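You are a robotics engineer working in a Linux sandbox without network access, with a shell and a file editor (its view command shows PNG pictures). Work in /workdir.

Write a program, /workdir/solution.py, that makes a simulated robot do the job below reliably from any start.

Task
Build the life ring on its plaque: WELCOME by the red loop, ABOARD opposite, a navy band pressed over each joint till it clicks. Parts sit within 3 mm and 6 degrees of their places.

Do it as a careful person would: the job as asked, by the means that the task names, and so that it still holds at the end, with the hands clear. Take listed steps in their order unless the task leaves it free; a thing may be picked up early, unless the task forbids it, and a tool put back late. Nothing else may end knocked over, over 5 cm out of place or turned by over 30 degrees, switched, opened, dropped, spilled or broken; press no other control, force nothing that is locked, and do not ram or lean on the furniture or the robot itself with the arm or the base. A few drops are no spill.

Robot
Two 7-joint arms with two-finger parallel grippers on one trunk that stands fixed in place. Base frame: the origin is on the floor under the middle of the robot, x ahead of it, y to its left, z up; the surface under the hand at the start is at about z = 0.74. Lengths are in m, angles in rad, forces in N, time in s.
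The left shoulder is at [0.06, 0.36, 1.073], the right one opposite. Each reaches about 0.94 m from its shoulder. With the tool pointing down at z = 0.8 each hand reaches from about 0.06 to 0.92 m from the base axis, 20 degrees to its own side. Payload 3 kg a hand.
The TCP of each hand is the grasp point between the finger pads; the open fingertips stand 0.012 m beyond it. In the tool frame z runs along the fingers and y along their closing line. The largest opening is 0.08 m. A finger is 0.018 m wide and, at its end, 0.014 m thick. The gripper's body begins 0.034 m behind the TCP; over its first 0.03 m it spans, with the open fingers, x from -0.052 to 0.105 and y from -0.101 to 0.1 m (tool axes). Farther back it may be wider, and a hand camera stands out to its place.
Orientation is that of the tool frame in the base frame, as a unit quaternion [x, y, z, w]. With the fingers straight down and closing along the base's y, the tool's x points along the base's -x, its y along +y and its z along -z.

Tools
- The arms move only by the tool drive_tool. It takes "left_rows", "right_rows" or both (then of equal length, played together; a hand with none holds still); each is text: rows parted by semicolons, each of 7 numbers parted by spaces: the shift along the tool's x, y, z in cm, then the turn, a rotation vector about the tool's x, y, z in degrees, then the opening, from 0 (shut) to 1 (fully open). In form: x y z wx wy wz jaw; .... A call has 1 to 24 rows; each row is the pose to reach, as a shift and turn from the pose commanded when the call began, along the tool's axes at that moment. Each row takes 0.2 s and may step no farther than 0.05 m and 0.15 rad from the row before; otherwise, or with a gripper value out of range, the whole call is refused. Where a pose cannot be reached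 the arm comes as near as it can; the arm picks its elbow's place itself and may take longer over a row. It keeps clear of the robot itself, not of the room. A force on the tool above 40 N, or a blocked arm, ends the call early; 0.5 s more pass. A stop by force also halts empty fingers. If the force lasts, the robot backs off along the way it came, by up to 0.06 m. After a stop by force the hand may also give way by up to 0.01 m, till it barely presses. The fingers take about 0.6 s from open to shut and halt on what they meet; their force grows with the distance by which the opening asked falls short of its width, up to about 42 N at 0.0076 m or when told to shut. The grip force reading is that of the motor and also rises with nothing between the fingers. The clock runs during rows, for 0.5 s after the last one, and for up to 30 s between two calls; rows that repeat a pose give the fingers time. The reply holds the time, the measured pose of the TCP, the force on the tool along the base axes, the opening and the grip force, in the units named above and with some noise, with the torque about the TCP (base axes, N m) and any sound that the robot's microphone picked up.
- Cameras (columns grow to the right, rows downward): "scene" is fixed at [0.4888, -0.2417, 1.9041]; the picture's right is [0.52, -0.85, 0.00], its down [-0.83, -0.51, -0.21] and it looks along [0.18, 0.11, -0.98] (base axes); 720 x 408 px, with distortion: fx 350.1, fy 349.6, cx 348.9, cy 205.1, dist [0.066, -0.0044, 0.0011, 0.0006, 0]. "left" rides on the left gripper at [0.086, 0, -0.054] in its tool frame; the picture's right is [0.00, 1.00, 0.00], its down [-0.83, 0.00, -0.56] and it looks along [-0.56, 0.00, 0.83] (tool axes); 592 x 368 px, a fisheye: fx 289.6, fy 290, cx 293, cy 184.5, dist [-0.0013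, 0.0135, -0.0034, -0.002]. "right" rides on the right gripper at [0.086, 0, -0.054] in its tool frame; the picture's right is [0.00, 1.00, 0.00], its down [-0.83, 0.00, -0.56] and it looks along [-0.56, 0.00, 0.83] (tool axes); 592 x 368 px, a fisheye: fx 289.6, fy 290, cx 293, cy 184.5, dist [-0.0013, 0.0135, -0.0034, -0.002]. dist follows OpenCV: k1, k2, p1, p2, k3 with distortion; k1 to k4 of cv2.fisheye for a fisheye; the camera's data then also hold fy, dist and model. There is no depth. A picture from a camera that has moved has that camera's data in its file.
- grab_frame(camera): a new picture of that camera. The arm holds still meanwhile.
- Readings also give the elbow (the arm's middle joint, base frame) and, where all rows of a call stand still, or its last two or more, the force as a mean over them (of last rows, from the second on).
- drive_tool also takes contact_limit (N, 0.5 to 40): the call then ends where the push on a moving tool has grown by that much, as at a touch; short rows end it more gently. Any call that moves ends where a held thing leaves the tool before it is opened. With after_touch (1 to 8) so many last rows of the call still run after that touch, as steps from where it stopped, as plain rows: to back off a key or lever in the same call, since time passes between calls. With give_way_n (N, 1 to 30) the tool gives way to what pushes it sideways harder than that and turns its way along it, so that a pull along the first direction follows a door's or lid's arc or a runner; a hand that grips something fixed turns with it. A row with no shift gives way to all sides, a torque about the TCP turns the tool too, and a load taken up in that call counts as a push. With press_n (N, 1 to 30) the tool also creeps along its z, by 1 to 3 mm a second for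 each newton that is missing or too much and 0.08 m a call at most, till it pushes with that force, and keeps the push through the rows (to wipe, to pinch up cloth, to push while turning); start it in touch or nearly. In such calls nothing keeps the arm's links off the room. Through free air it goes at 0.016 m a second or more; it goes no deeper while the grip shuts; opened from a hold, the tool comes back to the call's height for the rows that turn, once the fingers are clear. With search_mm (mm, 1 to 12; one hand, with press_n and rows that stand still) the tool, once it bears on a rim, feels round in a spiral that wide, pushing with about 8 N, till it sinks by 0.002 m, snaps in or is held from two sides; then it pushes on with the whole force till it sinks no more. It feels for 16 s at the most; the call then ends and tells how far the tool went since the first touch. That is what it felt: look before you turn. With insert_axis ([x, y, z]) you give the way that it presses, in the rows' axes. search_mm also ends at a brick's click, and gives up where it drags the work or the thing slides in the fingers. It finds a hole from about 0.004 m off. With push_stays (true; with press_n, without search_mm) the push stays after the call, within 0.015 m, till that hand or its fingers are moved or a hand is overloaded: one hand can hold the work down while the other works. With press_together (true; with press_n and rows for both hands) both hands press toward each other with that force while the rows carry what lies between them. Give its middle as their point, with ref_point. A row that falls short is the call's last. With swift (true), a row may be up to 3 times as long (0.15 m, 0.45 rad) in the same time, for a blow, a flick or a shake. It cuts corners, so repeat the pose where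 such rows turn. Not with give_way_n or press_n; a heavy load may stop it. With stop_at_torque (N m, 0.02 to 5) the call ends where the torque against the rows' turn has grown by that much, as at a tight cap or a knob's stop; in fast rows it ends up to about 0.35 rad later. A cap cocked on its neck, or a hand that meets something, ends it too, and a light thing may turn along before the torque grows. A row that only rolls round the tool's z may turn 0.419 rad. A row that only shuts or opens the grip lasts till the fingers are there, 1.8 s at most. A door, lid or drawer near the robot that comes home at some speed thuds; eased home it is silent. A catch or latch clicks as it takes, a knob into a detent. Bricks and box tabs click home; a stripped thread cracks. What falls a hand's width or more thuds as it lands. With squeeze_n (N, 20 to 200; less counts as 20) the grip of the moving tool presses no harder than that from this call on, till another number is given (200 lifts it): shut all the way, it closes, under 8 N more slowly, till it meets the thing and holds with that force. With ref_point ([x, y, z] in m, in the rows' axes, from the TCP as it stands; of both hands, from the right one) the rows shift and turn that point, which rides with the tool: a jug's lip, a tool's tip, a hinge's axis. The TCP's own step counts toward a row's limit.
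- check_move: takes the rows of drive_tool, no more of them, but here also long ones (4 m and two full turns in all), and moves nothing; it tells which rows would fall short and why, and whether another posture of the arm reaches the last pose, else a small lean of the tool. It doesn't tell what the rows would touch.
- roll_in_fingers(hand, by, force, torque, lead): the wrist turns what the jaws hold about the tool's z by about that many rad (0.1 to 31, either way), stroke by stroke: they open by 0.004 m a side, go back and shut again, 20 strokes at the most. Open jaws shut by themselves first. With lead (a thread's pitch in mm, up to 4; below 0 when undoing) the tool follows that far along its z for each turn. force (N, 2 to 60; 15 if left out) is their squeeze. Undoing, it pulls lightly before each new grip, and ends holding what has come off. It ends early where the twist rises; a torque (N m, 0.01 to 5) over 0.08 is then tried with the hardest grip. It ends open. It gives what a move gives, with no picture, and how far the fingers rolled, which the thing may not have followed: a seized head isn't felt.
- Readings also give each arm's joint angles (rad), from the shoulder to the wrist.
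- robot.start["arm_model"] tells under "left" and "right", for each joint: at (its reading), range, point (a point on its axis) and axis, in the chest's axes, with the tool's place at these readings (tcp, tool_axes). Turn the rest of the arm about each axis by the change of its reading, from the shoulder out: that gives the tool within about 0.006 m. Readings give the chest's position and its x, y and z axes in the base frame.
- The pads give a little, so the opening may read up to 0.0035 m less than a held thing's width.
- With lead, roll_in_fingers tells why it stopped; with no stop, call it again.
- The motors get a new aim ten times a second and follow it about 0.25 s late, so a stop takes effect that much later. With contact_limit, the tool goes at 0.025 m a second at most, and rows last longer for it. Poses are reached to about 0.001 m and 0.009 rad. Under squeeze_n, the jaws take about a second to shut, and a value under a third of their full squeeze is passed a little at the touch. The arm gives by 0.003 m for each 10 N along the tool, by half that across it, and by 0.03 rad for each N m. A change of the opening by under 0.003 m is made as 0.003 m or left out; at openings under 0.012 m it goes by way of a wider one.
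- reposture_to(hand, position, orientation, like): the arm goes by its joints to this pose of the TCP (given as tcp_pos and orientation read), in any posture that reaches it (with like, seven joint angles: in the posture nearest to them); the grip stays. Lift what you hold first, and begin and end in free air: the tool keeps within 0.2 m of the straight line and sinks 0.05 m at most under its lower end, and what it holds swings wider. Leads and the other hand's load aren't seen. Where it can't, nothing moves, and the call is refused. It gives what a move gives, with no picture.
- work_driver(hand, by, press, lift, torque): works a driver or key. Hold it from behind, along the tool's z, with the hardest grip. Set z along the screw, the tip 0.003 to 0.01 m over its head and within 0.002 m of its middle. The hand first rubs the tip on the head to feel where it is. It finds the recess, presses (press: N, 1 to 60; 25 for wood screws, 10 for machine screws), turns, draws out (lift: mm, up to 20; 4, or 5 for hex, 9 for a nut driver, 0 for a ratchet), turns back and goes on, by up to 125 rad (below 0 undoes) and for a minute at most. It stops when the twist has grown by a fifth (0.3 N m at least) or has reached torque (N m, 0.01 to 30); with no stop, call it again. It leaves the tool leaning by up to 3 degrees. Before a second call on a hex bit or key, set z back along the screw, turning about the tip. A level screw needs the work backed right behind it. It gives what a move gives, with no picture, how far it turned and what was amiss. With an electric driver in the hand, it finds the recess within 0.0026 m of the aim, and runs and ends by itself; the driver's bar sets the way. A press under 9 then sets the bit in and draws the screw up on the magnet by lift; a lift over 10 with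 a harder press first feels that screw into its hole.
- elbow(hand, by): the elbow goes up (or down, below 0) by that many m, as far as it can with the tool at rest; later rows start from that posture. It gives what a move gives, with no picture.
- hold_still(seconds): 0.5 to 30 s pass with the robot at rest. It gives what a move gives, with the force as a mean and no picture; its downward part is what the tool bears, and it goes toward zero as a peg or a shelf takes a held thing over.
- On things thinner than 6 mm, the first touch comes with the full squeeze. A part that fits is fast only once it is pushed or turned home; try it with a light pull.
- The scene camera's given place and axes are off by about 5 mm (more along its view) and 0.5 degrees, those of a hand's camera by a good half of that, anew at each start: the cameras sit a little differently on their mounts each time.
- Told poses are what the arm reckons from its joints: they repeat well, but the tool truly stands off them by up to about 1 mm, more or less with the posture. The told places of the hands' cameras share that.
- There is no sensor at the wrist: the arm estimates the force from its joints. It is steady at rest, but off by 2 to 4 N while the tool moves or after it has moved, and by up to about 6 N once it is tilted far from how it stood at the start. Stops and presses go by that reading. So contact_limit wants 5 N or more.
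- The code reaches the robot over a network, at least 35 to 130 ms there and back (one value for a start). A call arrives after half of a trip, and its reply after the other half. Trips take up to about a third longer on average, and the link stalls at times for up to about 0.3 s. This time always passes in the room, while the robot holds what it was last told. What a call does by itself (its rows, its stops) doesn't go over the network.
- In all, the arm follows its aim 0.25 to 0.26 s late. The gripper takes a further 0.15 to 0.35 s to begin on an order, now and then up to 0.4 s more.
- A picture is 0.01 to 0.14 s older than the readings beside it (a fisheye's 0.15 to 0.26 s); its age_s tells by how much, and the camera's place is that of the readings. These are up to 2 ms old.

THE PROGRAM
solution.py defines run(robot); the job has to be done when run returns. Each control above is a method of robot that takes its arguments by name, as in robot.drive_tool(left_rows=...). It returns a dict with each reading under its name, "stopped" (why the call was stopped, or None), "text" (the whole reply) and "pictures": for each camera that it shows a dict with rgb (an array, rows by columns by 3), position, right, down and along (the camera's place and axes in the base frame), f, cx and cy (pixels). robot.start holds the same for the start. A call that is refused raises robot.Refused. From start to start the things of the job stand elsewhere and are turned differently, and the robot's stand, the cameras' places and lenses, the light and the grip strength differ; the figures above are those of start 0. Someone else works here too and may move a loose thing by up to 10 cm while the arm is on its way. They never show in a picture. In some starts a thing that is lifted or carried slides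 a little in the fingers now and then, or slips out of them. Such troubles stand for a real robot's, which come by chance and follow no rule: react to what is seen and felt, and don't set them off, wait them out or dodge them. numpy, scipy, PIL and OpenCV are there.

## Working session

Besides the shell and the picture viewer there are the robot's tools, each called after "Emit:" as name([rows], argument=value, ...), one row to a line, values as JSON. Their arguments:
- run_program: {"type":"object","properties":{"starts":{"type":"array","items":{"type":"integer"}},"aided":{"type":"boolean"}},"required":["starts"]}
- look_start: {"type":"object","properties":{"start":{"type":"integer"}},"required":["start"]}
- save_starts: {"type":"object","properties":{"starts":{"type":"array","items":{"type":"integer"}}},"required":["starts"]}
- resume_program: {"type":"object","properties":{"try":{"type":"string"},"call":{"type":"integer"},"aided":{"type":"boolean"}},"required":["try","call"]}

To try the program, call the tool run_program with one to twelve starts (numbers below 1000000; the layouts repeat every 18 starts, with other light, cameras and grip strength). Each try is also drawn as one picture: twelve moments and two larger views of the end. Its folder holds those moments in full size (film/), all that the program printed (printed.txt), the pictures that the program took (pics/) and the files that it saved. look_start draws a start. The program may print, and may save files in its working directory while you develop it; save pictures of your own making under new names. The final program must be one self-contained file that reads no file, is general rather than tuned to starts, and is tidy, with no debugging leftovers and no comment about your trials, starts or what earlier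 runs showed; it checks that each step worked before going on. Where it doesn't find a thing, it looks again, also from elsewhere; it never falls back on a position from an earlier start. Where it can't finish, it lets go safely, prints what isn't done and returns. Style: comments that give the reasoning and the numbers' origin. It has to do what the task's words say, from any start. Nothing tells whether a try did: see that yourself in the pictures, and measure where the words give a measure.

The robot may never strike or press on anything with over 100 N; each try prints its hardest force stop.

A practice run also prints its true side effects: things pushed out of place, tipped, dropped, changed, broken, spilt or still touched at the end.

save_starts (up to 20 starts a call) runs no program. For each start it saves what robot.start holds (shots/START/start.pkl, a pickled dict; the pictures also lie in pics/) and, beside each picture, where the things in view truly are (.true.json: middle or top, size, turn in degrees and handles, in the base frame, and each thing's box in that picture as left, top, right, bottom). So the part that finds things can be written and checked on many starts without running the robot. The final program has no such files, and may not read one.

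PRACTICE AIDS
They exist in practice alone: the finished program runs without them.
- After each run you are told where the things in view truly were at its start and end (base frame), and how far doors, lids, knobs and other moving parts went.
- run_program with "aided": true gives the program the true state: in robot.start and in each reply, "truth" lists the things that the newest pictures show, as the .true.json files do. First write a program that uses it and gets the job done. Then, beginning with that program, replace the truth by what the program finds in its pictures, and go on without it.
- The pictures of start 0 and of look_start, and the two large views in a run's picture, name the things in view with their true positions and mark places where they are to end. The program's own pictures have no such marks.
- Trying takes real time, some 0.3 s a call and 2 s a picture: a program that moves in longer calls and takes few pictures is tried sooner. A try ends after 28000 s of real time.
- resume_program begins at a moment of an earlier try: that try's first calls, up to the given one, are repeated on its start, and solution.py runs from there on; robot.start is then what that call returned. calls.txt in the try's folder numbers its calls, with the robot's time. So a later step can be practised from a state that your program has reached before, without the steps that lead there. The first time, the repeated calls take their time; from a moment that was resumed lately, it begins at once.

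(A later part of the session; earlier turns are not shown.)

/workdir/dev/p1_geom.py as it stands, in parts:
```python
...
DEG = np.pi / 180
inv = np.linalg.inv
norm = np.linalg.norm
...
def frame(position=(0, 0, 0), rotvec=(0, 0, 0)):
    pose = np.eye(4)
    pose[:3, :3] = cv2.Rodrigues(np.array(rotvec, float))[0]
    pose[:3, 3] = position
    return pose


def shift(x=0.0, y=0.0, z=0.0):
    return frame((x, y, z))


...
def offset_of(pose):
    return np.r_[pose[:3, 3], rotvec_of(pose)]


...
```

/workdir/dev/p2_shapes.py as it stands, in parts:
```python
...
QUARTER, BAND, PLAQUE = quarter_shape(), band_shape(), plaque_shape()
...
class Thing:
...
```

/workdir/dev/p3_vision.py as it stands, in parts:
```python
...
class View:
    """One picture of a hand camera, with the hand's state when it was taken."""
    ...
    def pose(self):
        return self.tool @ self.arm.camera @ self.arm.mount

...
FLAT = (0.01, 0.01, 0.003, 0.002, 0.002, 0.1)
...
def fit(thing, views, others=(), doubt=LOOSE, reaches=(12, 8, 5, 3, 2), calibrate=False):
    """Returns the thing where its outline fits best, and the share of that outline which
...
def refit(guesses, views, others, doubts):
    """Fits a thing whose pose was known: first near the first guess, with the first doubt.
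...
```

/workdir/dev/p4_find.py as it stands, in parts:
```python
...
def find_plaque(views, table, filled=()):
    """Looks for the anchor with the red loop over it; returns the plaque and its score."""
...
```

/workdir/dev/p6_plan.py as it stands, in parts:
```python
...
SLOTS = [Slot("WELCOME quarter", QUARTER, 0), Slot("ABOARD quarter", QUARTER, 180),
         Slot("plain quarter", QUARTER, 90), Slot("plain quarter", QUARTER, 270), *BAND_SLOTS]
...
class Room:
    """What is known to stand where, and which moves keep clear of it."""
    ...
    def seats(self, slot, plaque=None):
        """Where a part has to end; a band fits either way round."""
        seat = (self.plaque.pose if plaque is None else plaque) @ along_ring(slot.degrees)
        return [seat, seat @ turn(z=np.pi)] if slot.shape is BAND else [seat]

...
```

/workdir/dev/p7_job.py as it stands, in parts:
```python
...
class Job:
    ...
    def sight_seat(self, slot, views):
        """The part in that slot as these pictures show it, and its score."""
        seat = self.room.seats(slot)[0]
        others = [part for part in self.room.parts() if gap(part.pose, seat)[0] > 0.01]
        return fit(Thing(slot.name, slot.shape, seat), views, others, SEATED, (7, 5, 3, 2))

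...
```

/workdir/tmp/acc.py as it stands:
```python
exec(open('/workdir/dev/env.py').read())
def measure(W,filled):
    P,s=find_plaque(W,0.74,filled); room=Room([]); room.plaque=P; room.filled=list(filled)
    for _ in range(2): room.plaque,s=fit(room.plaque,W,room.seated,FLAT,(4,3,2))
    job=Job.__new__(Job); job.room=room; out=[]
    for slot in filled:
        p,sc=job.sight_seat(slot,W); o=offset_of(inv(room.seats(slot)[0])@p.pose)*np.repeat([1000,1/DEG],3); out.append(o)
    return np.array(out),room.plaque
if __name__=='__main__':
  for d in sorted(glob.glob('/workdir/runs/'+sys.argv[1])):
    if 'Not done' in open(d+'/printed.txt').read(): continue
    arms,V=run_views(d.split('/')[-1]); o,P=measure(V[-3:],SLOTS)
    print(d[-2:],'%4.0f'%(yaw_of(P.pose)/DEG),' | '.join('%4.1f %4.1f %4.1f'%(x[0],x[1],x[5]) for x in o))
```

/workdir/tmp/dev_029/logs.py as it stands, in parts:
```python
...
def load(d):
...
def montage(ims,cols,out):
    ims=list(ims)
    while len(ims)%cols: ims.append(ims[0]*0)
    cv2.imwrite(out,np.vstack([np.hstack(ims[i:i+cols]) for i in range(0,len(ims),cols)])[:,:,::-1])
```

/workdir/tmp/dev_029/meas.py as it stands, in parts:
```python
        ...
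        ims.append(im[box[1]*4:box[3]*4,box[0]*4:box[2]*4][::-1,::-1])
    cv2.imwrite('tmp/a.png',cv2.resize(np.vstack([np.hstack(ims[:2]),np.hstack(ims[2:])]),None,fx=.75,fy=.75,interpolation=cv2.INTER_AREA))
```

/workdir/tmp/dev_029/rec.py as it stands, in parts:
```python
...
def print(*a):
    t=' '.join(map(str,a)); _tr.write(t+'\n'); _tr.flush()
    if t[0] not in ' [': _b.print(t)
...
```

Emit:
run_program(starts=[90,91,92,93,94,95,96,97,98,99,100,101])

```text
start 90: the program ran to its end; ended at 546 s after 358 calls; force stops 0; side effects: none; picture: runs/033_start90/film.png
truly, at the start (base frame, m): round plaque middle [0.711, -0.033, 0.753], turned 90.0 degrees; welcome ring quarter middle [0.842, 0.424, 0.763], turned 93.0 degrees; aboard ring quarter middle [0.697, 0.432, 0.763], turned 174.0 degrees; plain ring quarter middle [0.878, -0.369, 0.763], turned 179.0 degrees; plain ring quarter middle [0.666, -0.487, 0.763], turned 68.0 degrees; navy band middle [0.865, 0.227, 0.765], turned 83.0 degrees; navy band middle [0.656, 0.199, 0.761], turned -126.0 degrees; navy band middle [0.887, -0.236, 0.761], turned -168.0 degrees; navy band middle [0.683, -0.309, 0.765], turned 46.0 degrees; life ring parts board middle [0.76, -0.383, 0.744], turned -94.0 degrees; life ring parts board middle [0.791, 0.323, 0.744], turned -101.0 degrees
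truly, at the end (base frame, m): round plaque middle [0.704, -0.031, 0.753], turned 87.0 degrees; welcome ring quarter middle [0.643, -0.028, 0.768], turned 87.0 degrees; aboard ring quarter middle [0.8, -0.037, 0.768], turned -93.0 degrees; plain ring quarter middle [0.726, 0.046, 0.768], turned -4.0 degrees; plain ring quarter middle [0.717, -0.111, 0.768], turned 177.0 degrees; navy band middle [0.664, 0.033, 0.77], turned 87.0 degrees; navy band middle [0.787, 0.025, 0.77], turned 176.0 degrees; navy band middle [0.656, -0.09, 0.77], turned -3.0 degrees; navy band middle [0.78, -0.098, 0.77], turned 86.0 degrees; life ring parts board middle [0.76, -0.383, 0.744], turned -94.0 degrees
truly, parts that move: left small pail handle turns from 0 (shut) to 266 (open) degrees: -0 at the start, -0 to -0 on the way, -0 at the end
The life ring is built: all parts were seen in their places, and the bands clicked.

start 91: the program ran to its end; ended at 622 s after 395 calls; force stops 0; side effects: none; picture: runs/033_start91/film.png
truly, at the start (base frame, m): round plaque middle [0.783, -0.029, 0.753], turned -94.0 degrees; welcome ring quarter middle [0.855, 0.364, 0.761], turned 77.0 degrees; aboard ring quarter middle [0.676, 0.446, 0.763], turned -28.0 degrees; plain ring quarter middle [0.883, -0.502, 0.763], turned -128.0 degrees; plain ring quarter middle [0.724, -0.46, 0.763], turned -84.0 degrees; navy band middle [0.827, 0.158, 0.761], turned 12.0 degrees; navy band middle [0.664, 0.166, 0.765], turned 108.0 degrees; navy band middle [0.795, -0.203, 0.753], turned 14.0 degrees; navy band middle [0.708, -0.25, 0.765], turned -101.0 degrees; life ring parts board middle [0.78, -0.38, 0.744], turned -90.0 degrees; life ring parts board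 middle [0.732, 0.298, 0.744], turned -83.0 degrees
truly, at the end (base frame, m): round plaque middle [0.779, -0.028, 0.753], turned -93.0 degrees; welcome ring quarter middle [0.839, -0.032, 0.768], turned -93.0 degrees; aboard ring quarter middle [0.683, -0.022, 0.768], turned 87.0 degrees; plain ring quarter middle [0.765, 0.051, 0.768], turned -3.0 degrees; plain ring quarter middle [0.755, -0.105, 0.768], turned 175.0 degrees; navy band middle [0.703, 0.039, 0.77], turned -94.0 degrees; navy band middle [0.826, 0.031, 0.77], turned -3.0 degrees; navy band middle [0.695, -0.084, 0.77], turned -4.0 degrees; navy band middle [0.818, -0.093, 0.77], turned -93.0 degrees; life ring parts board middle [0.732, 0.298, 0.744], turned -83.0 degrees
The life ring is built: all parts were seen in their places, and the bands clicked.

start 92: the program ran to its end; ended at 472 s after 302 calls; force stops 0; side effects: none; picture: runs/033_start92/film.png
truly, at the start (base frame, m): round plaque middle [0.617, 0.066, 0.753], turned -87.0 degrees; welcome ring quarter middle [0.662, 0.473, 0.763], turned -118.0 degrees; aboard ring quarter middle [0.51, 0.479, 0.761], turned -120.0 degrees; plain ring quarter middle [0.692, -0.347, 0.763], turned -57.0 degrees; plain ring quarter middle [0.562, -0.349, 0.763], turned 89.0 degrees; navy band middle [0.755, 0.27, 0.761], turned -26.0 degrees; navy band middle [0.609, 0.254, 0.761], turned 61.0 degrees; navy band middle [0.74, -0.213, 0.765], turned 179.0 degrees; navy band middle [0.598, -0.141, 0.761], turned -84.0 degrees; life ring parts board middle [0.64, 0.399, 0.744], turned -93.0 degrees; life ring parts board middle [0.646, -0.303, 0.744], turned -94.0 degrees
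truly, at the end (base frame, m): round plaque middle [0.598, 0.066, 0.753], turned -87.0 degrees; welcome ring quarter middle [0.658, 0.069, 0.768], turned -87.0 degrees; aboard ring quarter middle [0.501, 0.062, 0.768], turned 93.0 degrees; plain ring quarter middle [0.576, 0.144, 0.768], turned 2.0 degrees; plain ring quarter middle [0.583, -0.013, 0.768], turned -177.0 degrees; navy band middle [0.514, 0.124, 0.77], turned -87.0 degrees; navy band middle [0.639, 0.129, 0.77], turned 2.0 degrees; navy band middle [0.521, 0.001, 0.77], turned 3.0 degrees; navy band middle [0.645, 0.006, 0.77], turned -87.0 degrees; life ring parts board middle [0.646, -0.303, 0.744], turned -94.0 degrees; life ring parts board middle [0.64, 0.399, 0.744], turned -93.0 degrees; shredded paper tuft middle [0.328, -0.716, 0.983], turned -60.0 degrees; left small pail handle middle [0.347, -0.758, 0.929], turned to -0.0 degrees (shut 0.0, open 266.0)
truly, parts that move: left small pail handle turns from 0 (shut) to 266 (open) degrees: -0 at the start, -0 to -0 on the way, -0 at the end
The life ring is built: all parts were seen in their places, and the bands clicked.

start 93: the program ran to its end; ended at 929 s after 548 calls; force stops 0; side effects: none; picture: runs/033_start93/film.png
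truly, at the start (base frame, m): round plaque middle [0.667, -0.03, 0.753], turned 87.0 degrees; welcome ring quarter middle [0.867, 0.427, 0.763], turned -104.0 degrees; aboard ring quarter middle [0.676, 0.384, 0.763], turned -30.0 degrees; plain ring quarter middle [0.83, -0.505, 0.763], turned -21.0 degrees; plain ring quarter middle [0.673, -0.502, 0.763], turned 78.0 degrees; navy band middle [0.843, 0.164, 0.765], turned -167.0 degrees; navy band middle [0.66, 0.194, 0.761], turned -92.0 degrees; navy band middle [0.809, -0.363, 0.765], turned 0.0 degrees; navy band middle [0.687, -0.246, 0.761], turned -14.0 degrees; life ring parts board middle [0.741, -0.407, 0.744], turned -86.0 degrees; life ring parts board middle [0.777, 0.289, 0.744], turned -90.0 degrees
truly, at the end (base frame, m): round plaque middle [0.661, -0.023, 0.753], turned 70.0 degrees; welcome ring quarter middle [0.605, -0.002, 0.768], turned 70.0 degrees; aboard ring quarter middle [0.751, -0.056, 0.768], turned -110.0 degrees; plain ring quarter middle [0.705, 0.044, 0.768], turned -20.0 degrees; plain ring quarter middle [0.652, -0.103, 0.768], turned 159.0 degrees; navy band middle [0.601, -0.065, 0.77], turned 158.0 degrees; navy band middle [0.642, 0.051, 0.77], turned 70.0 degrees; navy band middle [0.757, 0.008, 0.77], turned 160.0 degrees; navy band middle [0.715, -0.109, 0.77], turned 70.0 degrees; life ring parts board middle [0.741, -0.407, 0.744], turned -86.0 degrees
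truly, parts that move: left small pail handle turns from 0 (shut) to 266 (open) degrees: -0 at the start, -0 to -0 on the way, -0 at the end
Looking again: the plaque is not where it was seen.
Looking again: something slipped from the left hand.
Looking again: something slipped from the left hand.
Looking again: something slipped from the right hand.
Looking again: the band does not sit in its place.
The life ring is built: all parts were seen in their places, and the bands clicked.

start 94: the program ran to its end; ended at 582 s after 370 calls; force stops 0; side effects: none; picture: runs/033_start94/film.png
truly, at the start (base frame, m): round plaque middle [0.752, -0.043, 0.753], turned -88.0 degrees; welcome ring quarter middle [0.858, 0.324, 0.763], turned -22.0 degrees; aboard ring quarter middle [0.667, 0.393, 0.763], turned 77.0 degrees; plain ring quarter middle [0.858, -0.469, 0.763], turned -99.0 degrees; plain ring quarter middle [0.693, -0.435, 0.763], turned -2.0 degrees; navy band middle [0.835, 0.192, 0.761], turned -83.0 degrees; navy band middle [0.677, 0.267, 0.765], turned -100.0 degrees; navy band middle [0.849, -0.264, 0.765], turned -44.0 degrees; navy band middle [0.723, -0.304, 0.765], turned 169.0 degrees; life ring parts board middle [0.756, 0.35, 0.744], turned -92.0 degrees; life ring parts board middle [0.803, -0.4, 0.744], turned -99.0 degrees
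truly, at the end (base frame, m): round plaque middle [0.746, -0.039, 0.753], turned -89.0 degrees; welcome ring quarter middle [0.806, -0.038, 0.768], turned -90.0 degrees; aboard ring quarter middle [0.651, -0.04, 0.768], turned 90.0 degrees; plain ring quarter middle [0.727, 0.04, 0.768], turned 1.0 degrees; plain ring quarter middle [0.728, -0.117, 0.768], turned -180.0 degrees; navy band middle [0.667, 0.021, 0.77], turned 90.0 degrees; navy band middle [0.789, 0.024, 0.77], turned -179.0 degrees; navy band middle [0.667, -0.101, 0.77], turned 0.0 degrees; navy band middle [0.79, -0.1, 0.77], turned -90.0 degrees; life ring parts board middle [0.756, 0.35, 0.744], turned -92.0 degrees
The life ring is built: all parts were seen in their places, and the bands clicked.

start 95: the program ran to its end; ended at 513 s after 327 calls; force stops 0; side effects: none; picture: runs/033_start95/film.png
truly, at the start (base frame, m): round plaque middle [0.647, 0.059, 0.753], turned -88.0 degrees; welcome ring quarter middle [0.78, 0.457, 0.763], turned 132.0 degrees; aboard ring quarter middle [0.599, 0.46, 0.763], turned 143.0 degrees; plain ring quarter middle [0.785, -0.371, 0.763], turned -125.0 degrees; plain ring quarter middle [0.603, -0.417, 0.763], turned -153.0 degrees; navy band middle [0.725, 0.326, 0.765], turned -58.0 degrees; navy band middle [0.582, 0.274, 0.761], turned 110.0 degrees; navy band middle [0.81, -0.187, 0.761], turned 161.0 degrees; navy band middle [0.596, -0.129, 0.761], turned -159.0 degrees; life ring parts board middle [0.699, -0.274, 0.744], turned -87.0 degrees; life ring parts board middle [0.703, 0.418, 0.744], turned -93.0 degrees; leaflet middle [0.96, 0.065, 0.873], turned -90.0 degrees
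truly, at the end (base frame, m): round plaque middle [0.643, 0.054, 0.753], turned -89.0 degrees; welcome ring quarter middle [0.703, 0.055, 0.768], turned -89.0 degrees; aboard ring quarter middle [0.547, 0.053, 0.768], turned 92.0 degrees; plain ring quarter middle [0.623, 0.133, 0.768], turned 1.0 degrees; plain ring quarter middle [0.626, -0.025, 0.768], turned 180.0 degrees; navy band middle [0.561, 0.116, 0.77], turned -88.0 degrees; navy band middle [0.685, 0.117, 0.77], turned 0.0 degrees; navy band middle [0.688, -0.007, 0.77], turned -89.0 degrees; navy band middle [0.564, -0.008, 0.77], turned 0.0 degrees; life ring parts board middle [0.699, -0.274, 0.744], turned -87.0 degrees; life ring parts board middle [0.703, 0.418, 0.744], turned -93.0 degrees; left small pail handle middle [0.397, -0.758, 0.929], turned to -0.0 degrees (shut 0.0, open 266.0)
truly, parts that move: left small pail handle turns from 0 (shut) to 266 (open) degrees: -0 at the start, -0 to -0 on the way, -0 at the end
The life ring is built: all parts were seen in their places, and the bands clicked.

start 96: the program ran to its end; ended at 516 s after 321 calls; force stops 0; side effects: none; picture: runs/033_start96/film.png
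truly, at the start (base frame, m): round plaque middle [0.718, 0.03, 0.753], turned -77.0 degrees; welcome ring quarter middle [0.836, 0.519, 0.763], turned 45.0 degrees; aboard ring quarter middle [0.655, 0.471, 0.763], turned -49.0 degrees; plain ring quarter middle [0.839, -0.407, 0.761], turned 129.0 degrees; plain ring quarter middle [0.629, -0.44, 0.763], turned -94.0 degrees; navy band middle [0.749, 0.261, 0.765], turned -161.0 degrees; navy band middle [0.629, 0.276, 0.761], turned 146.0 degrees; navy band middle [0.706, -0.177, 0.761], turned -173.0 degrees; navy band middle [0.632, -0.183, 0.761], turned -177.0 degrees; life ring parts board middle [0.697, -0.329, 0.744], turned -83.0 degrees; life ring parts board middle [0.73, 0.369, 0.744], turned -89.0 degrees
truly, at the end (base frame, m): round plaque middle [0.714, 0.03, 0.753], turned -77.0 degrees; welcome ring quarter middle [0.772, 0.043, 0.768], turned -77.0 degrees; aboard ring quarter middle [0.62, 0.008, 0.768], turned 103.0 degrees; plain ring quarter middle [0.678, 0.102, 0.768], turned 13.0 degrees; plain ring quarter middle [0.712, -0.051, 0.768], turned -168.0 degrees; navy band middle [0.623, 0.072, 0.77], turned 102.0 degrees; navy band middle [0.742, 0.099, 0.77], turned -167.0 degrees; navy band middle [0.77, -0.021, 0.77], turned -78.0 degrees; navy band middle [0.649, -0.047, 0.77], turned 12.0 degrees; life ring parts board middle [0.697, -0.329, 0.744], turned -83.0 degrees; life ring parts board middle [0.73, 0.369, 0.744], turned -89.0 degrees
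truly, parts that move: left small pail handle turns from 0 (shut) to 266 (open) degrees: -0 at the start, -0 to -0 on the way, -0 at the end
The life ring is built: all parts were seen in their places, and the bands clicked.

start 97: the program ran to its end; ended at 465 s after 300 calls; force stops 0; side effects: none; picture: runs/033_start97/film.png
truly, at the start (base frame, m): round plaque middle [0.699, 0.006, 0.753], turned -97.0 degrees; welcome ring quarter middle [0.792, 0.416, 0.763], turned -87.0 degrees; aboard ring quarter middle [0.655, 0.456, 0.763], turned 35.0 degrees; plain ring quarter middle [0.854, -0.447, 0.763], turned 81.0 degrees; plain ring quarter middle [0.673, -0.406, 0.763], turned 93.0 degrees; navy band middle [0.794, 0.261, 0.765], turned -132.0 degrees; navy band middle [0.642, 0.247, 0.765], turned -60.0 degrees; navy band middle [0.849, -0.304, 0.765], turned 108.0 degrees; navy band middle [0.715, -0.232, 0.765], turned -142.0 degrees; life ring parts board middle [0.754, -0.332, 0.744], turned -97.0 degrees; life ring parts board middle [0.729, 0.353, 0.744], turned -87.0 degrees
truly, at the end (base frame, m): round plaque middle [0.694, 0.005, 0.753], turned -97.0 degrees; welcome ring quarter middle [0.754, -0.001, 0.768], turned -97.0 degrees; aboard ring quarter middle [0.599, 0.017, 0.768], turned 84.0 degrees; plain ring quarter middle [0.684, 0.085, 0.768], turned -6.0 degrees; plain ring quarter middle [0.667, -0.071, 0.768], turned 173.0 degrees; navy band middle [0.744, 0.062, 0.77], turned 174.0 degrees; navy band middle [0.622, 0.076, 0.77], turned -96.0 degrees; navy band middle [0.607, -0.046, 0.77], turned 173.0 degrees; navy band middle [0.73, -0.061, 0.77], turned -97.0 degrees; life ring parts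 board middle [0.729, 0.353, 0.744], turned -87.0 degrees; life ring parts board middle [0.754, -0.332, 0.744], turned -97.0 degrees
The life ring is built: all parts were seen in their places, and the bands clicked.

start 98: the program ran to its end; ended at 609 s after 372 calls; force stops 0; side effects: none; picture: runs/033_start98/film.png
truly, at the start (base frame, m): round plaque middle [0.598, 0.056, 0.753], turned -88.0 degrees; welcome ring quarter middle [0.674, 0.53, 0.763], turned 100.0 degrees; aboard ring quarter middle [0.528, 0.512, 0.763], turned 94.0 degrees; plain ring quarter middle [0.655, -0.418, 0.763], turned 96.0 degrees; plain ring quarter middle [0.535, -0.409, 0.763], turned -69.0 degrees; navy band middle [0.7, 0.376, 0.765], turned -62.0 degrees; navy band middle [0.543, 0.273, 0.765], turned -47.0 degrees; navy band middle [0.737, -0.148, 0.761], turned -48.0 degrees; navy band middle [0.517, -0.172, 0.765], turned -138.0 degrees; life ring parts board middle [0.607, 0.421, 0.744], turned -76.0 degrees; life ring parts board middle [0.613, -0.283, 0.744], turned -88.0 degrees; leaflet middle [0.901, 0.127, 0.873], turned -92.0 degrees
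truly, at the end (base frame, m): round plaque middle [0.599, 0.056, 0.753], turned -88.0 degrees; welcome ring quarter middle [0.66, 0.057, 0.768], turned -88.0 degrees; aboard ring quarter middle [0.503, 0.053, 0.768], turned 92.0 degrees; plain ring quarter middle [0.584, -0.024, 0.768], turned -178.0 degrees; plain ring quarter middle [0.579, 0.134, 0.768], turned 1.0 degrees; navy band middle [0.641, 0.118, 0.77], turned -178.0 degrees; navy band middle [0.517, 0.115, 0.77], turned 91.0 degrees; navy band middle [0.646, -0.005, 0.77], turned -88.0 degrees; navy band middle [0.521, -0.009, 0.77], turned -178.0 degrees; life ring parts board middle [0.613, -0.283, 0.744], turned -88.0 degrees; life ring parts board middle [0.607, 0.421, 0.744], turned -76.0 degrees
truly, parts that move: left small pail handle turns from 0 (shut) to 266 (open) degrees: -0 at the start, -0 to -0 on the way, -0 at the end
Looking again: something slipped from the right hand.
Looking again: something slipped from the right hand.
The life ring is built: all parts were seen in their places, and the bands clicked.

start 99: the program ran to its end; ended at 577 s after 373 calls; force stops 0; side effects: none; picture: runs/033_start99/film.png
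truly, at the start (base frame, m): round plaque middle [0.738, 0.007, 0.753], turned 92.0 degrees; welcome ring quarter middle [0.844, 0.44, 0.763], turned -69.0 degrees; aboard ring quarter middle [0.68, 0.441, 0.763], turned 68.0 degrees; plain ring quarter middle [0.81, -0.434, 0.763], turned 140.0 degrees; plain ring quarter middle [0.68, -0.449, 0.763], turned 92.0 degrees; navy band middle [0.895, 0.32, 0.765], turned 99.0 degrees; navy band middle [0.762, 0.325, 0.765], turned -137.0 degrees; navy band middle [0.847, -0.271, 0.761], turned 142.0 degrees; navy band middle [0.662, -0.247, 0.765], turned -124.0 degrees; life ring parts board middle [0.769, 0.367, 0.744], turned -68.0 degrees; life ring parts board middle [0.729, -0.315, 0.744], turned -91.0 degrees
truly, at the end (base frame, m): round plaque middle [0.732, 0.008, 0.753], turned 93.0 degrees; welcome ring quarter middle [0.671, 0.004, 0.768], turned 94.0 degrees; aboard ring quarter middle [0.827, 0.014, 0.768], turned -87.0 degrees; plain ring quarter middle [0.744, 0.088, 0.768], turned 3.0 degrees; plain ring quarter middle [0.754, -0.07, 0.768], turned -177.0 degrees; navy band middle [0.684, 0.067, 0.77], turned -87.0 degrees; navy band middle [0.807, 0.075, 0.77], turned -176.0 degrees; navy band middle [0.691, -0.056, 0.77], turned 3.0 degrees; navy band middle [0.814, -0.048, 0.77], turned -87.0 degrees; life ring parts board middle [0.729, -0.315, 0.744], turned -91.0 degrees
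truly, parts that move: left small pail handle turns from 0 (shut) to 266 (open) degrees: -0 at the start, -0 to -0 on the way, -0 at the end
The life ring is built: all parts were seen in their places, and the bands clicked.

start 100: the program ran to its end; ended at 713 s after 442 calls; force stops 0; side effects: none; picture: runs/033_start100/film.png
truly, at the start (base frame, m): round plaque middle [0.668, -0.031, 0.753], turned 94.0 degrees; welcome ring quarter middle [0.799, 0.359, 0.762], turned 30.0 degrees; aboard ring quarter middle [0.557, 0.395, 0.763], turned 3.0 degrees; plain ring quarter middle [0.775, -0.452, 0.763], turned -151.0 degrees; plain ring quarter middle [0.596, -0.396, 0.763], turned -155.0 degrees; navy band middle [0.758, 0.168, 0.761], turned -79.0 degrees; navy band middle [0.594, 0.296, 0.765], turned 86.0 degrees; navy band middle [0.808, -0.315, 0.761], turned -22.0 degrees; navy band middle [0.673, -0.236, 0.765], turned 86.0 degrees; life ring parts board middle [0.665, 0.326, 0.744], turned -97.0 degrees; life ring parts board middle [0.691, -0.36, 0.744], turned -93.0 degrees
truly, at the end (base frame, m): round plaque middle [0.664, -0.028, 0.753], turned 90.0 degrees; welcome ring quarter middle [0.603, -0.027, 0.768], turned 90.0 degrees; aboard ring quarter middle [0.759, -0.028, 0.768], turned -90.0 degrees; plain ring quarter middle [0.682, 0.051, 0.768], turned -1.0 degrees; plain ring quarter middle [0.681, -0.106, 0.768], turned 179.0 degrees; navy band middle [0.619, -0.089, 0.77], turned 179.0 degrees; navy band middle [0.62, 0.035, 0.77], turned -90.0 degrees; navy band middle [0.743, 0.033, 0.77], turned 178.0 degrees; navy band middle [0.743, -0.09, 0.77], turned 89.0 degrees; life ring parts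 board middle [0.665, 0.326, 0.744], turned -97.0 degrees; life ring parts board middle [0.691, -0.36, 0.744], turned -93.0 degrees
Looking again: something slipped from the left hand.
Looking again: something slipped from the left hand.
The life ring is built: all parts were seen in their places, and the bands clicked.

start 101: the program ran to its end; ended at 489 s after 298 calls; force stops 0; side effects: none; picture: runs/033_start101/film.png
truly, at the start (base frame, m): round plaque middle [0.608, 0.043, 0.753], turned 98.0 degrees; welcome ring quarter middle [0.826, 0.5, 0.762], turned -161.0 degrees; aboard ring quarter middle [0.611, 0.339, 0.763], turned -3.0 degrees; plain ring quarter middle [0.818, -0.339, 0.763], turned -86.0 degrees; plain ring quarter middle [0.676, -0.35, 0.763], turned 16.0 degrees; navy band middle [0.787, 0.332, 0.765], turned -50.0 degrees; navy band middle [0.664, 0.25, 0.765], turned 63.0 degrees; navy band middle [0.766, -0.187, 0.765], turned -3.0 degrees; navy band middle [0.626, -0.218, 0.761], turned 9.0 degrees; life ring parts board middle [0.696, 0.385, 0.744], turned -91.0 degrees; life ring parts board middle [0.749, -0.283, 0.744], turned -86.0 degrees
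truly, at the end (base frame, m): round plaque middle [0.607, 0.04, 0.753], turned 101.0 degrees; welcome ring quarter middle [0.547, 0.029, 0.768], turned 101.0 degrees; aboard ring quarter middle [0.701, 0.059, 0.768], turned -80.0 degrees; plain ring quarter middle [0.61, 0.121, 0.768], turned 11.0 degrees; plain ring quarter middle [0.639, -0.034, 0.768], turned -169.0 degrees; navy band middle [0.552, 0.093, 0.77], turned -80.0 degrees; navy band middle [0.674, 0.116, 0.77], turned 11.0 degrees; navy band middle [0.696, -0.005, 0.77], turned 99.0 degrees; navy band middle [0.575, -0.029, 0.77], turned -169.0 degrees; life ring parts board middle [0.696, 0.385, 0.744], turned -91.0 degrees; shredded paper tuft middle [0.428, -0.716, 0.983], turned -60.0 degrees; life ring parts board middle [0.749, -0.283, 0.744], turned -86.0 degrees; left small pail handle middle [0.447, -0.758, 0.929], turned to -0.0 degrees (shut 0.0, open 266.0); shredded paper tuft middle [0.349, -0.761, 0.983], turned -60.0 degrees; small lavender pinwheel middle [0.411, -0.779, 1.032], turned -60.0 degrees
truly, parts that move: left small pail handle turns from 0 (shut) to 266 (open) degrees: -0 at the start, -0 to -0 on the way, -0 at the end
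The life ring is built: all parts were seen in their places, and the bands clicked.
```

```bash
cd /workdir; cat > tmp/acc2.py <<'E'
__name__='x'; exec(open('/workdir/tmp/acc.py').read())
class A:
    def __init__(s,side): s.side=side; s.camera=None; s.mount=np.eye(4); s.calibrated=False; s.width=0.08
CAM=frame((0.086,0,-0.054),Rotation.from_matrix(np.c_[[0,1,0],[-.83,0,-.56],[-.56,0,.83]]).as_rotvec())
def pic_views(d):
    arms={s:A(s) for s in('left','right')}; V=[]
    for f in sorted(glob.glob(d+'/pics/*.json')):
        n,s=f.split('/')[-1][:-5].split('_')
        if n=='000': continue
        p=json.load(open(f)); p['rgb']=cv2.imread(f[:-4]+'png')[...,::-1]; a=arms[s]
        a.pose=frame(p['position'],Rotation.from_matrix(np.c_[p['right'],p['down'],p['along']]).as_rotvec())@inv(CAM)
        v=View(a,p); v.n=int(n); v.rgb=p['rgb']; V.append(v)
    P,_=find_plaque(V[:8],0.74)
    for a in arms.values():
        fit(P,[v for v in V[8:16] if v.arm is a],(),FLAT,(14,12,9,6,4,3,2),True); a.calibrated=True
    return V
if len(sys.argv)>1:
  for d in sorted(glob.glob('/workdir/runs/'+sys.argv[1])):
    V=pic_views(d); o,P=measure(V[-3:],SLOTS)
    print(d.split('start')[-1],'mm',np.round(norm(o[:,:3],axis=1),1),'deg',np.round(norm(o[:,3:],axis=1),1)); del V
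E
python3 tmp/acc2.py '033_*'; python3 - <<'E'
import json,glob
for f in sorted(glob.glob('/workdir/runs/033_start93/pics/*.json')):
    n=f.split('/')[-1][:-5]
    if int(n[:3])>370: print(n[:5],[round(x,2) for x in json.load(open(f))['position']],end=' | ')
E
```

```text
100 mm [0.4 0.8 0.3 1.3 0.6 1.1 1.8 0.2] deg [0.2 0.2 0.7 0.5 0.6 1.  1.4 0.4]
101 mm [1.  1.  0.6 0.7 0.8 1.8 0.6 0.6] deg [0.4 0.6 0.6 1.1 0.6 1.4 0.6 0.8]
90 mm [0.6 0.6 0.7 1.  0.4 1.5 1.7 0.7] deg [0.5 0.3 0.7 0.4 0.4 0.9 0.5 0.2]
91 mm [0.6 0.7 0.6 0.8 0.9 1.1 1.5 1.3] deg [0.7 0.5 0.1 0.8 0.5 0.6 1.  0.5]
92 mm [0.2 0.8 0.8 0.5 1.  0.5 1.1 0.8] deg [0.2 0.4 0.6 0.4 0.5 0.4 0.4 0.2]
93 mm [0.4 0.9 1.4 0.5 2.  0.9 1.  0.6] deg [0.3 0.7 0.9 0.3 1.5 0.5 0.3 0.5]
94 mm [0.5 0.9 0.9 0.1 0.6 1.6 1.2 1.4] deg [0.7 0.5 0.8 0.4 0.7 0.7 0.3 0.8]
95 mm [0.6 1.4 1.2 1.1 1.3 1.2 2.  1. ] deg [0.2 0.7 0.9 0.7 1.1 0.7 1.6 1. ]
96 mm [0.7 0.6 0.4 0.7 1.  1.5 1.3 0.3] deg [0.4 0.5 0.1 0.5 0.3 0.5 1.  0.3]
97 mm [0.6 0.7 0.7 0.7 1.  1.1 1.7 1.2] deg [0.2 0.4 0.3 0.6 0.8 0.5 0.6 0.7]
98 mm [1.4 7.  0.  1.  3.5 3.9 3.7 3.1] deg [0.8 1.3 0.  0.1 0.4 0.7 0.4 0.2]
99 mm [0.8 0.6 0.4 0.9 0.7 1.4 1.1 0.4] deg [0.1 0.2 0.4 0.6 1.  0.7 0.5 0.3]
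372_r [0.75, -0.46, 0.89] | 374_r [0.75, -0.47, 0.86] | 378_r [0.75, -0.47, 0.87] | 381_r [0.54, 0.06, 0.87] | 384_r [0.54, 0.06, 0.84] | 392_r [0.54, 0.06, 0.9] | 396_r [0.54, 0.01, 0.96] | 399_r [0.56, -0.12, 0.96] | 402_r [0.68, -0.08, 0.96] | 408_l [0.59, 0.15, 0.89] | 410_l [0.59, 0.15, 0.85] | 414_l [0.59, 0.14, 0.88] | 417_l [0.64, 0.08, 0.87] | 420_l [0.64, 0.07, 0.84] | 427_l [0.64, 0.07, 0.89] | 433_r [0.66, -0.16, 0.88] | 435_r [0.66, -0.16, 0.85] | 439_r [0.65, -0.17, 0.88] | 442_r [0.57, -0.16, 0.87] | 445_r [0.57, -0.16, 0.84] | 452_r [0.57, -0.16, 0.9] | 458_r [0.43, -0.1, 1.05] | 461_r [0.58, -0.16, 1.05] | 464_r [0.53, -0.35, 1.05] | 467_r [0.33, -0.33, 1.08] | 470_l [0.43, 0.11, 1.06] | 473_l [0.59, 0.16, 1.06] | 476_l [0.54, 0.35, 1.06] | 479_l [0.33, 0.33, 1.09] | 484_r [0.58, -0.17, 0.9] | 486_r [0.57, -0.16, 0.86] | 489_r [0.57, -0.16, 0.83] | 502_r [0.57, -0.16, 0.89] | 506_r [0.75, -0.3, 0.89] | 509_r [0.75, -0.3, 0.86] | 513_r [0.75, -0.3, 0.87] | 516_r [0.72, -0.08, 0.87] | 519_r [0.72, -0.08, 0.85] | 526_r [0.72, -0.08, 0.89] | 531_l [0.75, 0.22, 0.87] | 533_l [0.76, 0.22, 0.84] | 538_l [0.76, 0.21, 0.86] | 541_l [0.48, -0.0, 0.86] | 544_l [0.48, -0.0, 0.83] | 551_l [0.48, 0.01, 0.88] | 555_l [0.53, -0.09, 0.96] | 558_l [0.57, 0.03, 0.96] | 561_l [0.69, -0.02, 0.96] | 565_l [0.39, 0.02, 0.88] | 573_l [0.43, 0.03, 0.88] | 578_r [0.68, -0.16, 0.9] | 585_r [0.73, -0.14, 0.9] | 589_r [0.61, 0.03, 0.96] | 593_r [0.63, -0.1, 0.96] | 596_r [0.76, -0.07, 0.96] | 
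```

View /workdir/runs/033_start93/film.png

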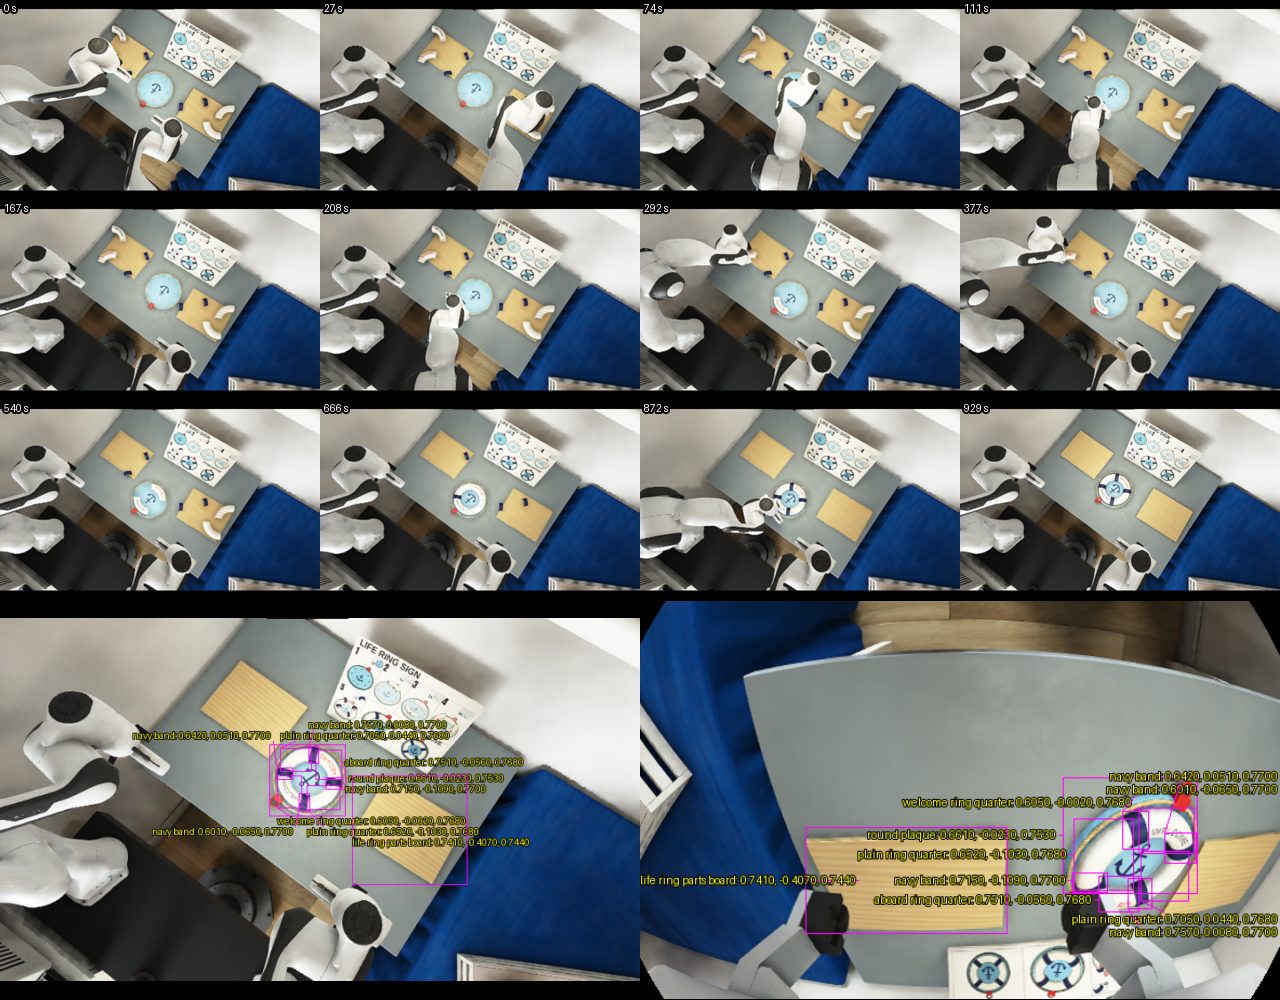

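```bash
cd /workdir && cat > tmp/v4.py <<'E'
exec(open('/workdir/tmp/acc2.py').read())
V=pic_views('/workdir/runs/033_start98')
print([ (v.n,v.arm.side[0]) for v in V[8:17]],[(v.n,v.arm.side[0],np.round(v.pose[:3,3],2).tolist()) for v in V[-4:]])
print({v.arm.side:np.round(offset_of(v.arm.mount)*1000,1) for v in V})
P,s=find_plaque(V[-3:],0.74,SLOTS); print('offline find_plaque',PP(P.pose),s)
def meas(W,P,filled):
    room=Room([]); room.plaque=P; room.filled=list(filled); job=Job.__new__(Job); job.room=room
    P2,s=refit([P],W,room.seated,[FLAT]); room.plaque=P2; print(' plaque',PP(P2.pose),round(s,2))
    for slot in filled:
        p,sc=job.sight_seat(slot,W); o=offset_of(inv(room.seats(slot)[0])@p.pose)*np.repeat([1000,1/DEG],3)
        if len(W)>1 or slot.degrees==315: print('  ',slot.name[:5],slot.degrees,round(sc,2),np.round(o,1))
    return P2
meas(V[-3:],Thing('plaque',PLAQUE,frame((0.599,0.056,0.754),(0,0,2*DEG))@shift(-0.0185)),SLOTS)
ims=[V[-3].rgb,V[-1].rgb]
V=pic_views('/workdir/runs/033_start93'); D={v.n:v for v in V}
P,s=find_plaque([D[n] for n in (396,399,402)],0.74,SLOTS[:4])
for n in (452,484,486,502):
    print(n); P=meas([D[n]],P,SLOTS[:5]+[SLOTS[7]])
montage([x[::-1,::-1] for x in ims+[D[n].rgb for n in (445,452,484,502)]],2,'tmp/a.png')
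E
python3 tmp/v4.py
```

```text
[(35, 'l'), (38, 'l'), (42, 'l'), (45, 'l'), (50, 'r'), (54, 'r'), (58, 'r'), (61, 'r'), (68, 'l')] [(401, 'r', [0.59, -0.07, 0.9]), (405, 'r', [0.51, 0.1, 0.97]), (408, 'r', [0.55, -0.03, 0.97]), (411, 'r', [0.67, 0.03, 0.97])]
{'right': array([ 1.5,  3.1, -6.7, -2.3, -0.8, -5.5]), 'left': array([-0.4,  1. ,  2.6,  0.3, -1.7, -2.2])}
offline find_plaque [822.5, 6.3, 756.3] [-0.0, 0.0, 164.9] 0.29079081511133903
 plaque [581.6, 54.8, 753.4] [0.0, 0.0, 1.7] 0.98
   WELCO 0 0.99 [ 0.5 -0.5  0.4 -0.2 -0.4  0.2]
   ABOAR 180 0.98 [ 0.3  0.1  0.8  0.   0.5 -0.1]
   plain 90 1.0 [ 0.4 -0.3 -0.2  0.5  0.1  0.2]
   plain 270 1.0 [ 0.7  0.3  0.5 -1.2  0.5 -0.1]
   band 45 0.96 [-0.3 -0.7 -0.1 -0.1 -0.3 -0.1]
   band 135 0.99 [-0.2 -0.  -0.1  0.4 -0.1 -0.9]
   band 225 0.93 [ 0.   0.5  0.   0.1  0.2 -0.3]
   band 315 0.96 [ 0.4  0.  -0.  -0.1  0.2 -0.1]
452
 plaque [602.9, -43.2, 754.0] [-0.0, -0.0, 163.6] 0.99
   band 315 0.98 [-0.8  0.3  0.3 -0.3 -0.  -0.4]
484
 plaque [602.9, -43.6, 754.2] [-0.0, 0.0, 163.6] 0.98
   band 315 0.98 [-0.6  0.2  0.1 -0.1 -0.1 -0.4]
486
 plaque [603.0, -43.1, 754.5] [-0.0, 0.0, 163.5] 0.97
   band 315 0.93 [-0.9  0.2  0.  -0.2  0.1 -0.4]
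502
 plaque [602.9, -43.2, 754.1] [-0.0, -0.0, 163.6] 0.99
   band 315 0.98 [-0.7  0.2  0.2 -0.2 -0.1 -0.4]
```

View /workdir/tmp/a.png

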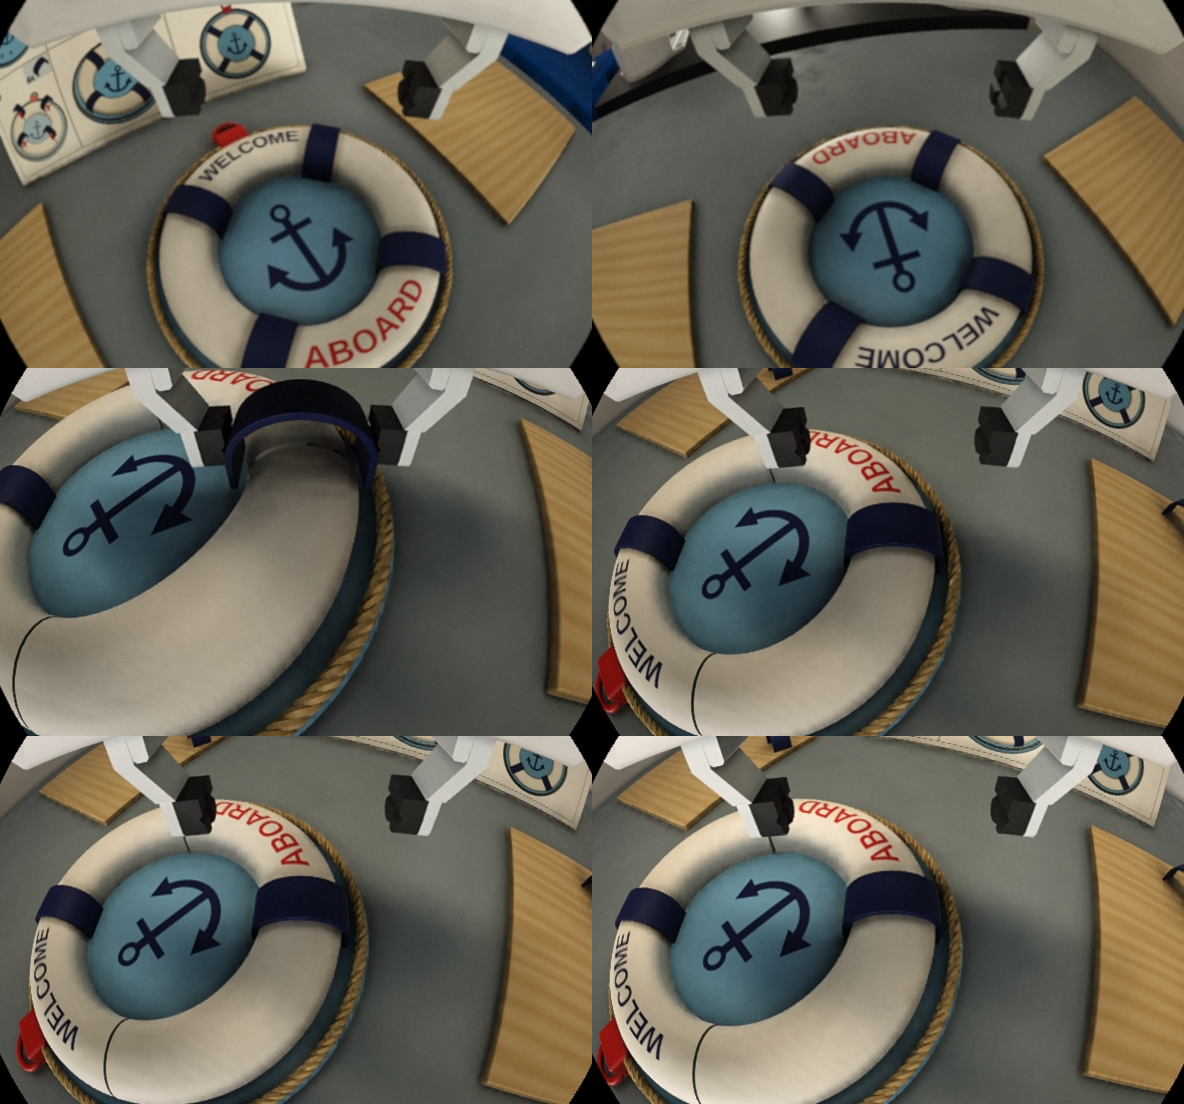

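```bash
cd /workdir && cat > tmp/v5.py <<'E'
exec(open('/workdir/tmp/acc2.py').read())
def meas(W,P,filled):
    room=Room([]); room.plaque=P; room.filled=list(filled); job=Job.__new__(Job); job.room=room
    P2,s=refit([P],W,room.seated,[FLAT]); room.plaque=P2
    slot=filled[-1]
    p,sc=job.sight_seat(slot,W); o=offset_of(inv(room.seats(slot)[0])@p.pose)*np.repeat([1000,1/DEG],3)
    print([v.n for v in W],PP(P2.pose),round(s,2),slot.degrees,round(sc,2),np.round(o,1))
    return P2
V=pic_views('/workdir/runs/033_start93'); D={v.n:v for v in V}
P,s=find_plaque([D[n] for n in (396,399,402)],0.74,SLOTS[:4])
for n in (452,484,486,502,526):
    D[n].opening=0.066; P=meas([D[n]],P,SLOTS[:4]+[SLOTS[7],SLOTS[5]])
P=meas([D[n] for n in (555,558,561)],P,SLOTS[:5]+SLOTS[6:]+[SLOTS[5]])
E
python3 tmp/v5.py
```

```text
[452] [602.9, -43.2, 754.0] [-0.0, -0.0, 163.6] 1.0 135 0.7 [ 0.6 -0.8  0.8 -0.6 -0.3 -0. ]
[484] [602.9, -43.6, 754.2] [-0.0, -0.0, 163.6] 0.99 135 0.95 [ 0.2  0.4 -0.5 -0.1 -0.6  0.5]
[486] [603.0, -43.1, 754.5] [-0.0, 0.0, 163.5] 0.99 135 0.83 [ 0.4 -0.5  0.3 -0.4 -0.8  0.1]
[502] [602.9, -43.3, 754.1] [-0.0, 0.0, 163.6] 0.99 135 0.92 [-0.7  0.4  0.3 -0.6 -0.5 -0.3]
[526] [603.7, -43.7, 754.6] [-0.0, 0.0, 163.7] 0.97 135 0.97 [-1.   0.7 -0.2  0.3 -0.2 -0.7]
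[555, 558, 561] [603.6, -44.7, 754.7] [-0.1, -0.0, 163.5] 0.99 135 0.99 [ 0.   0.8  0.1 -0.2 -0.4 -0.2]
```

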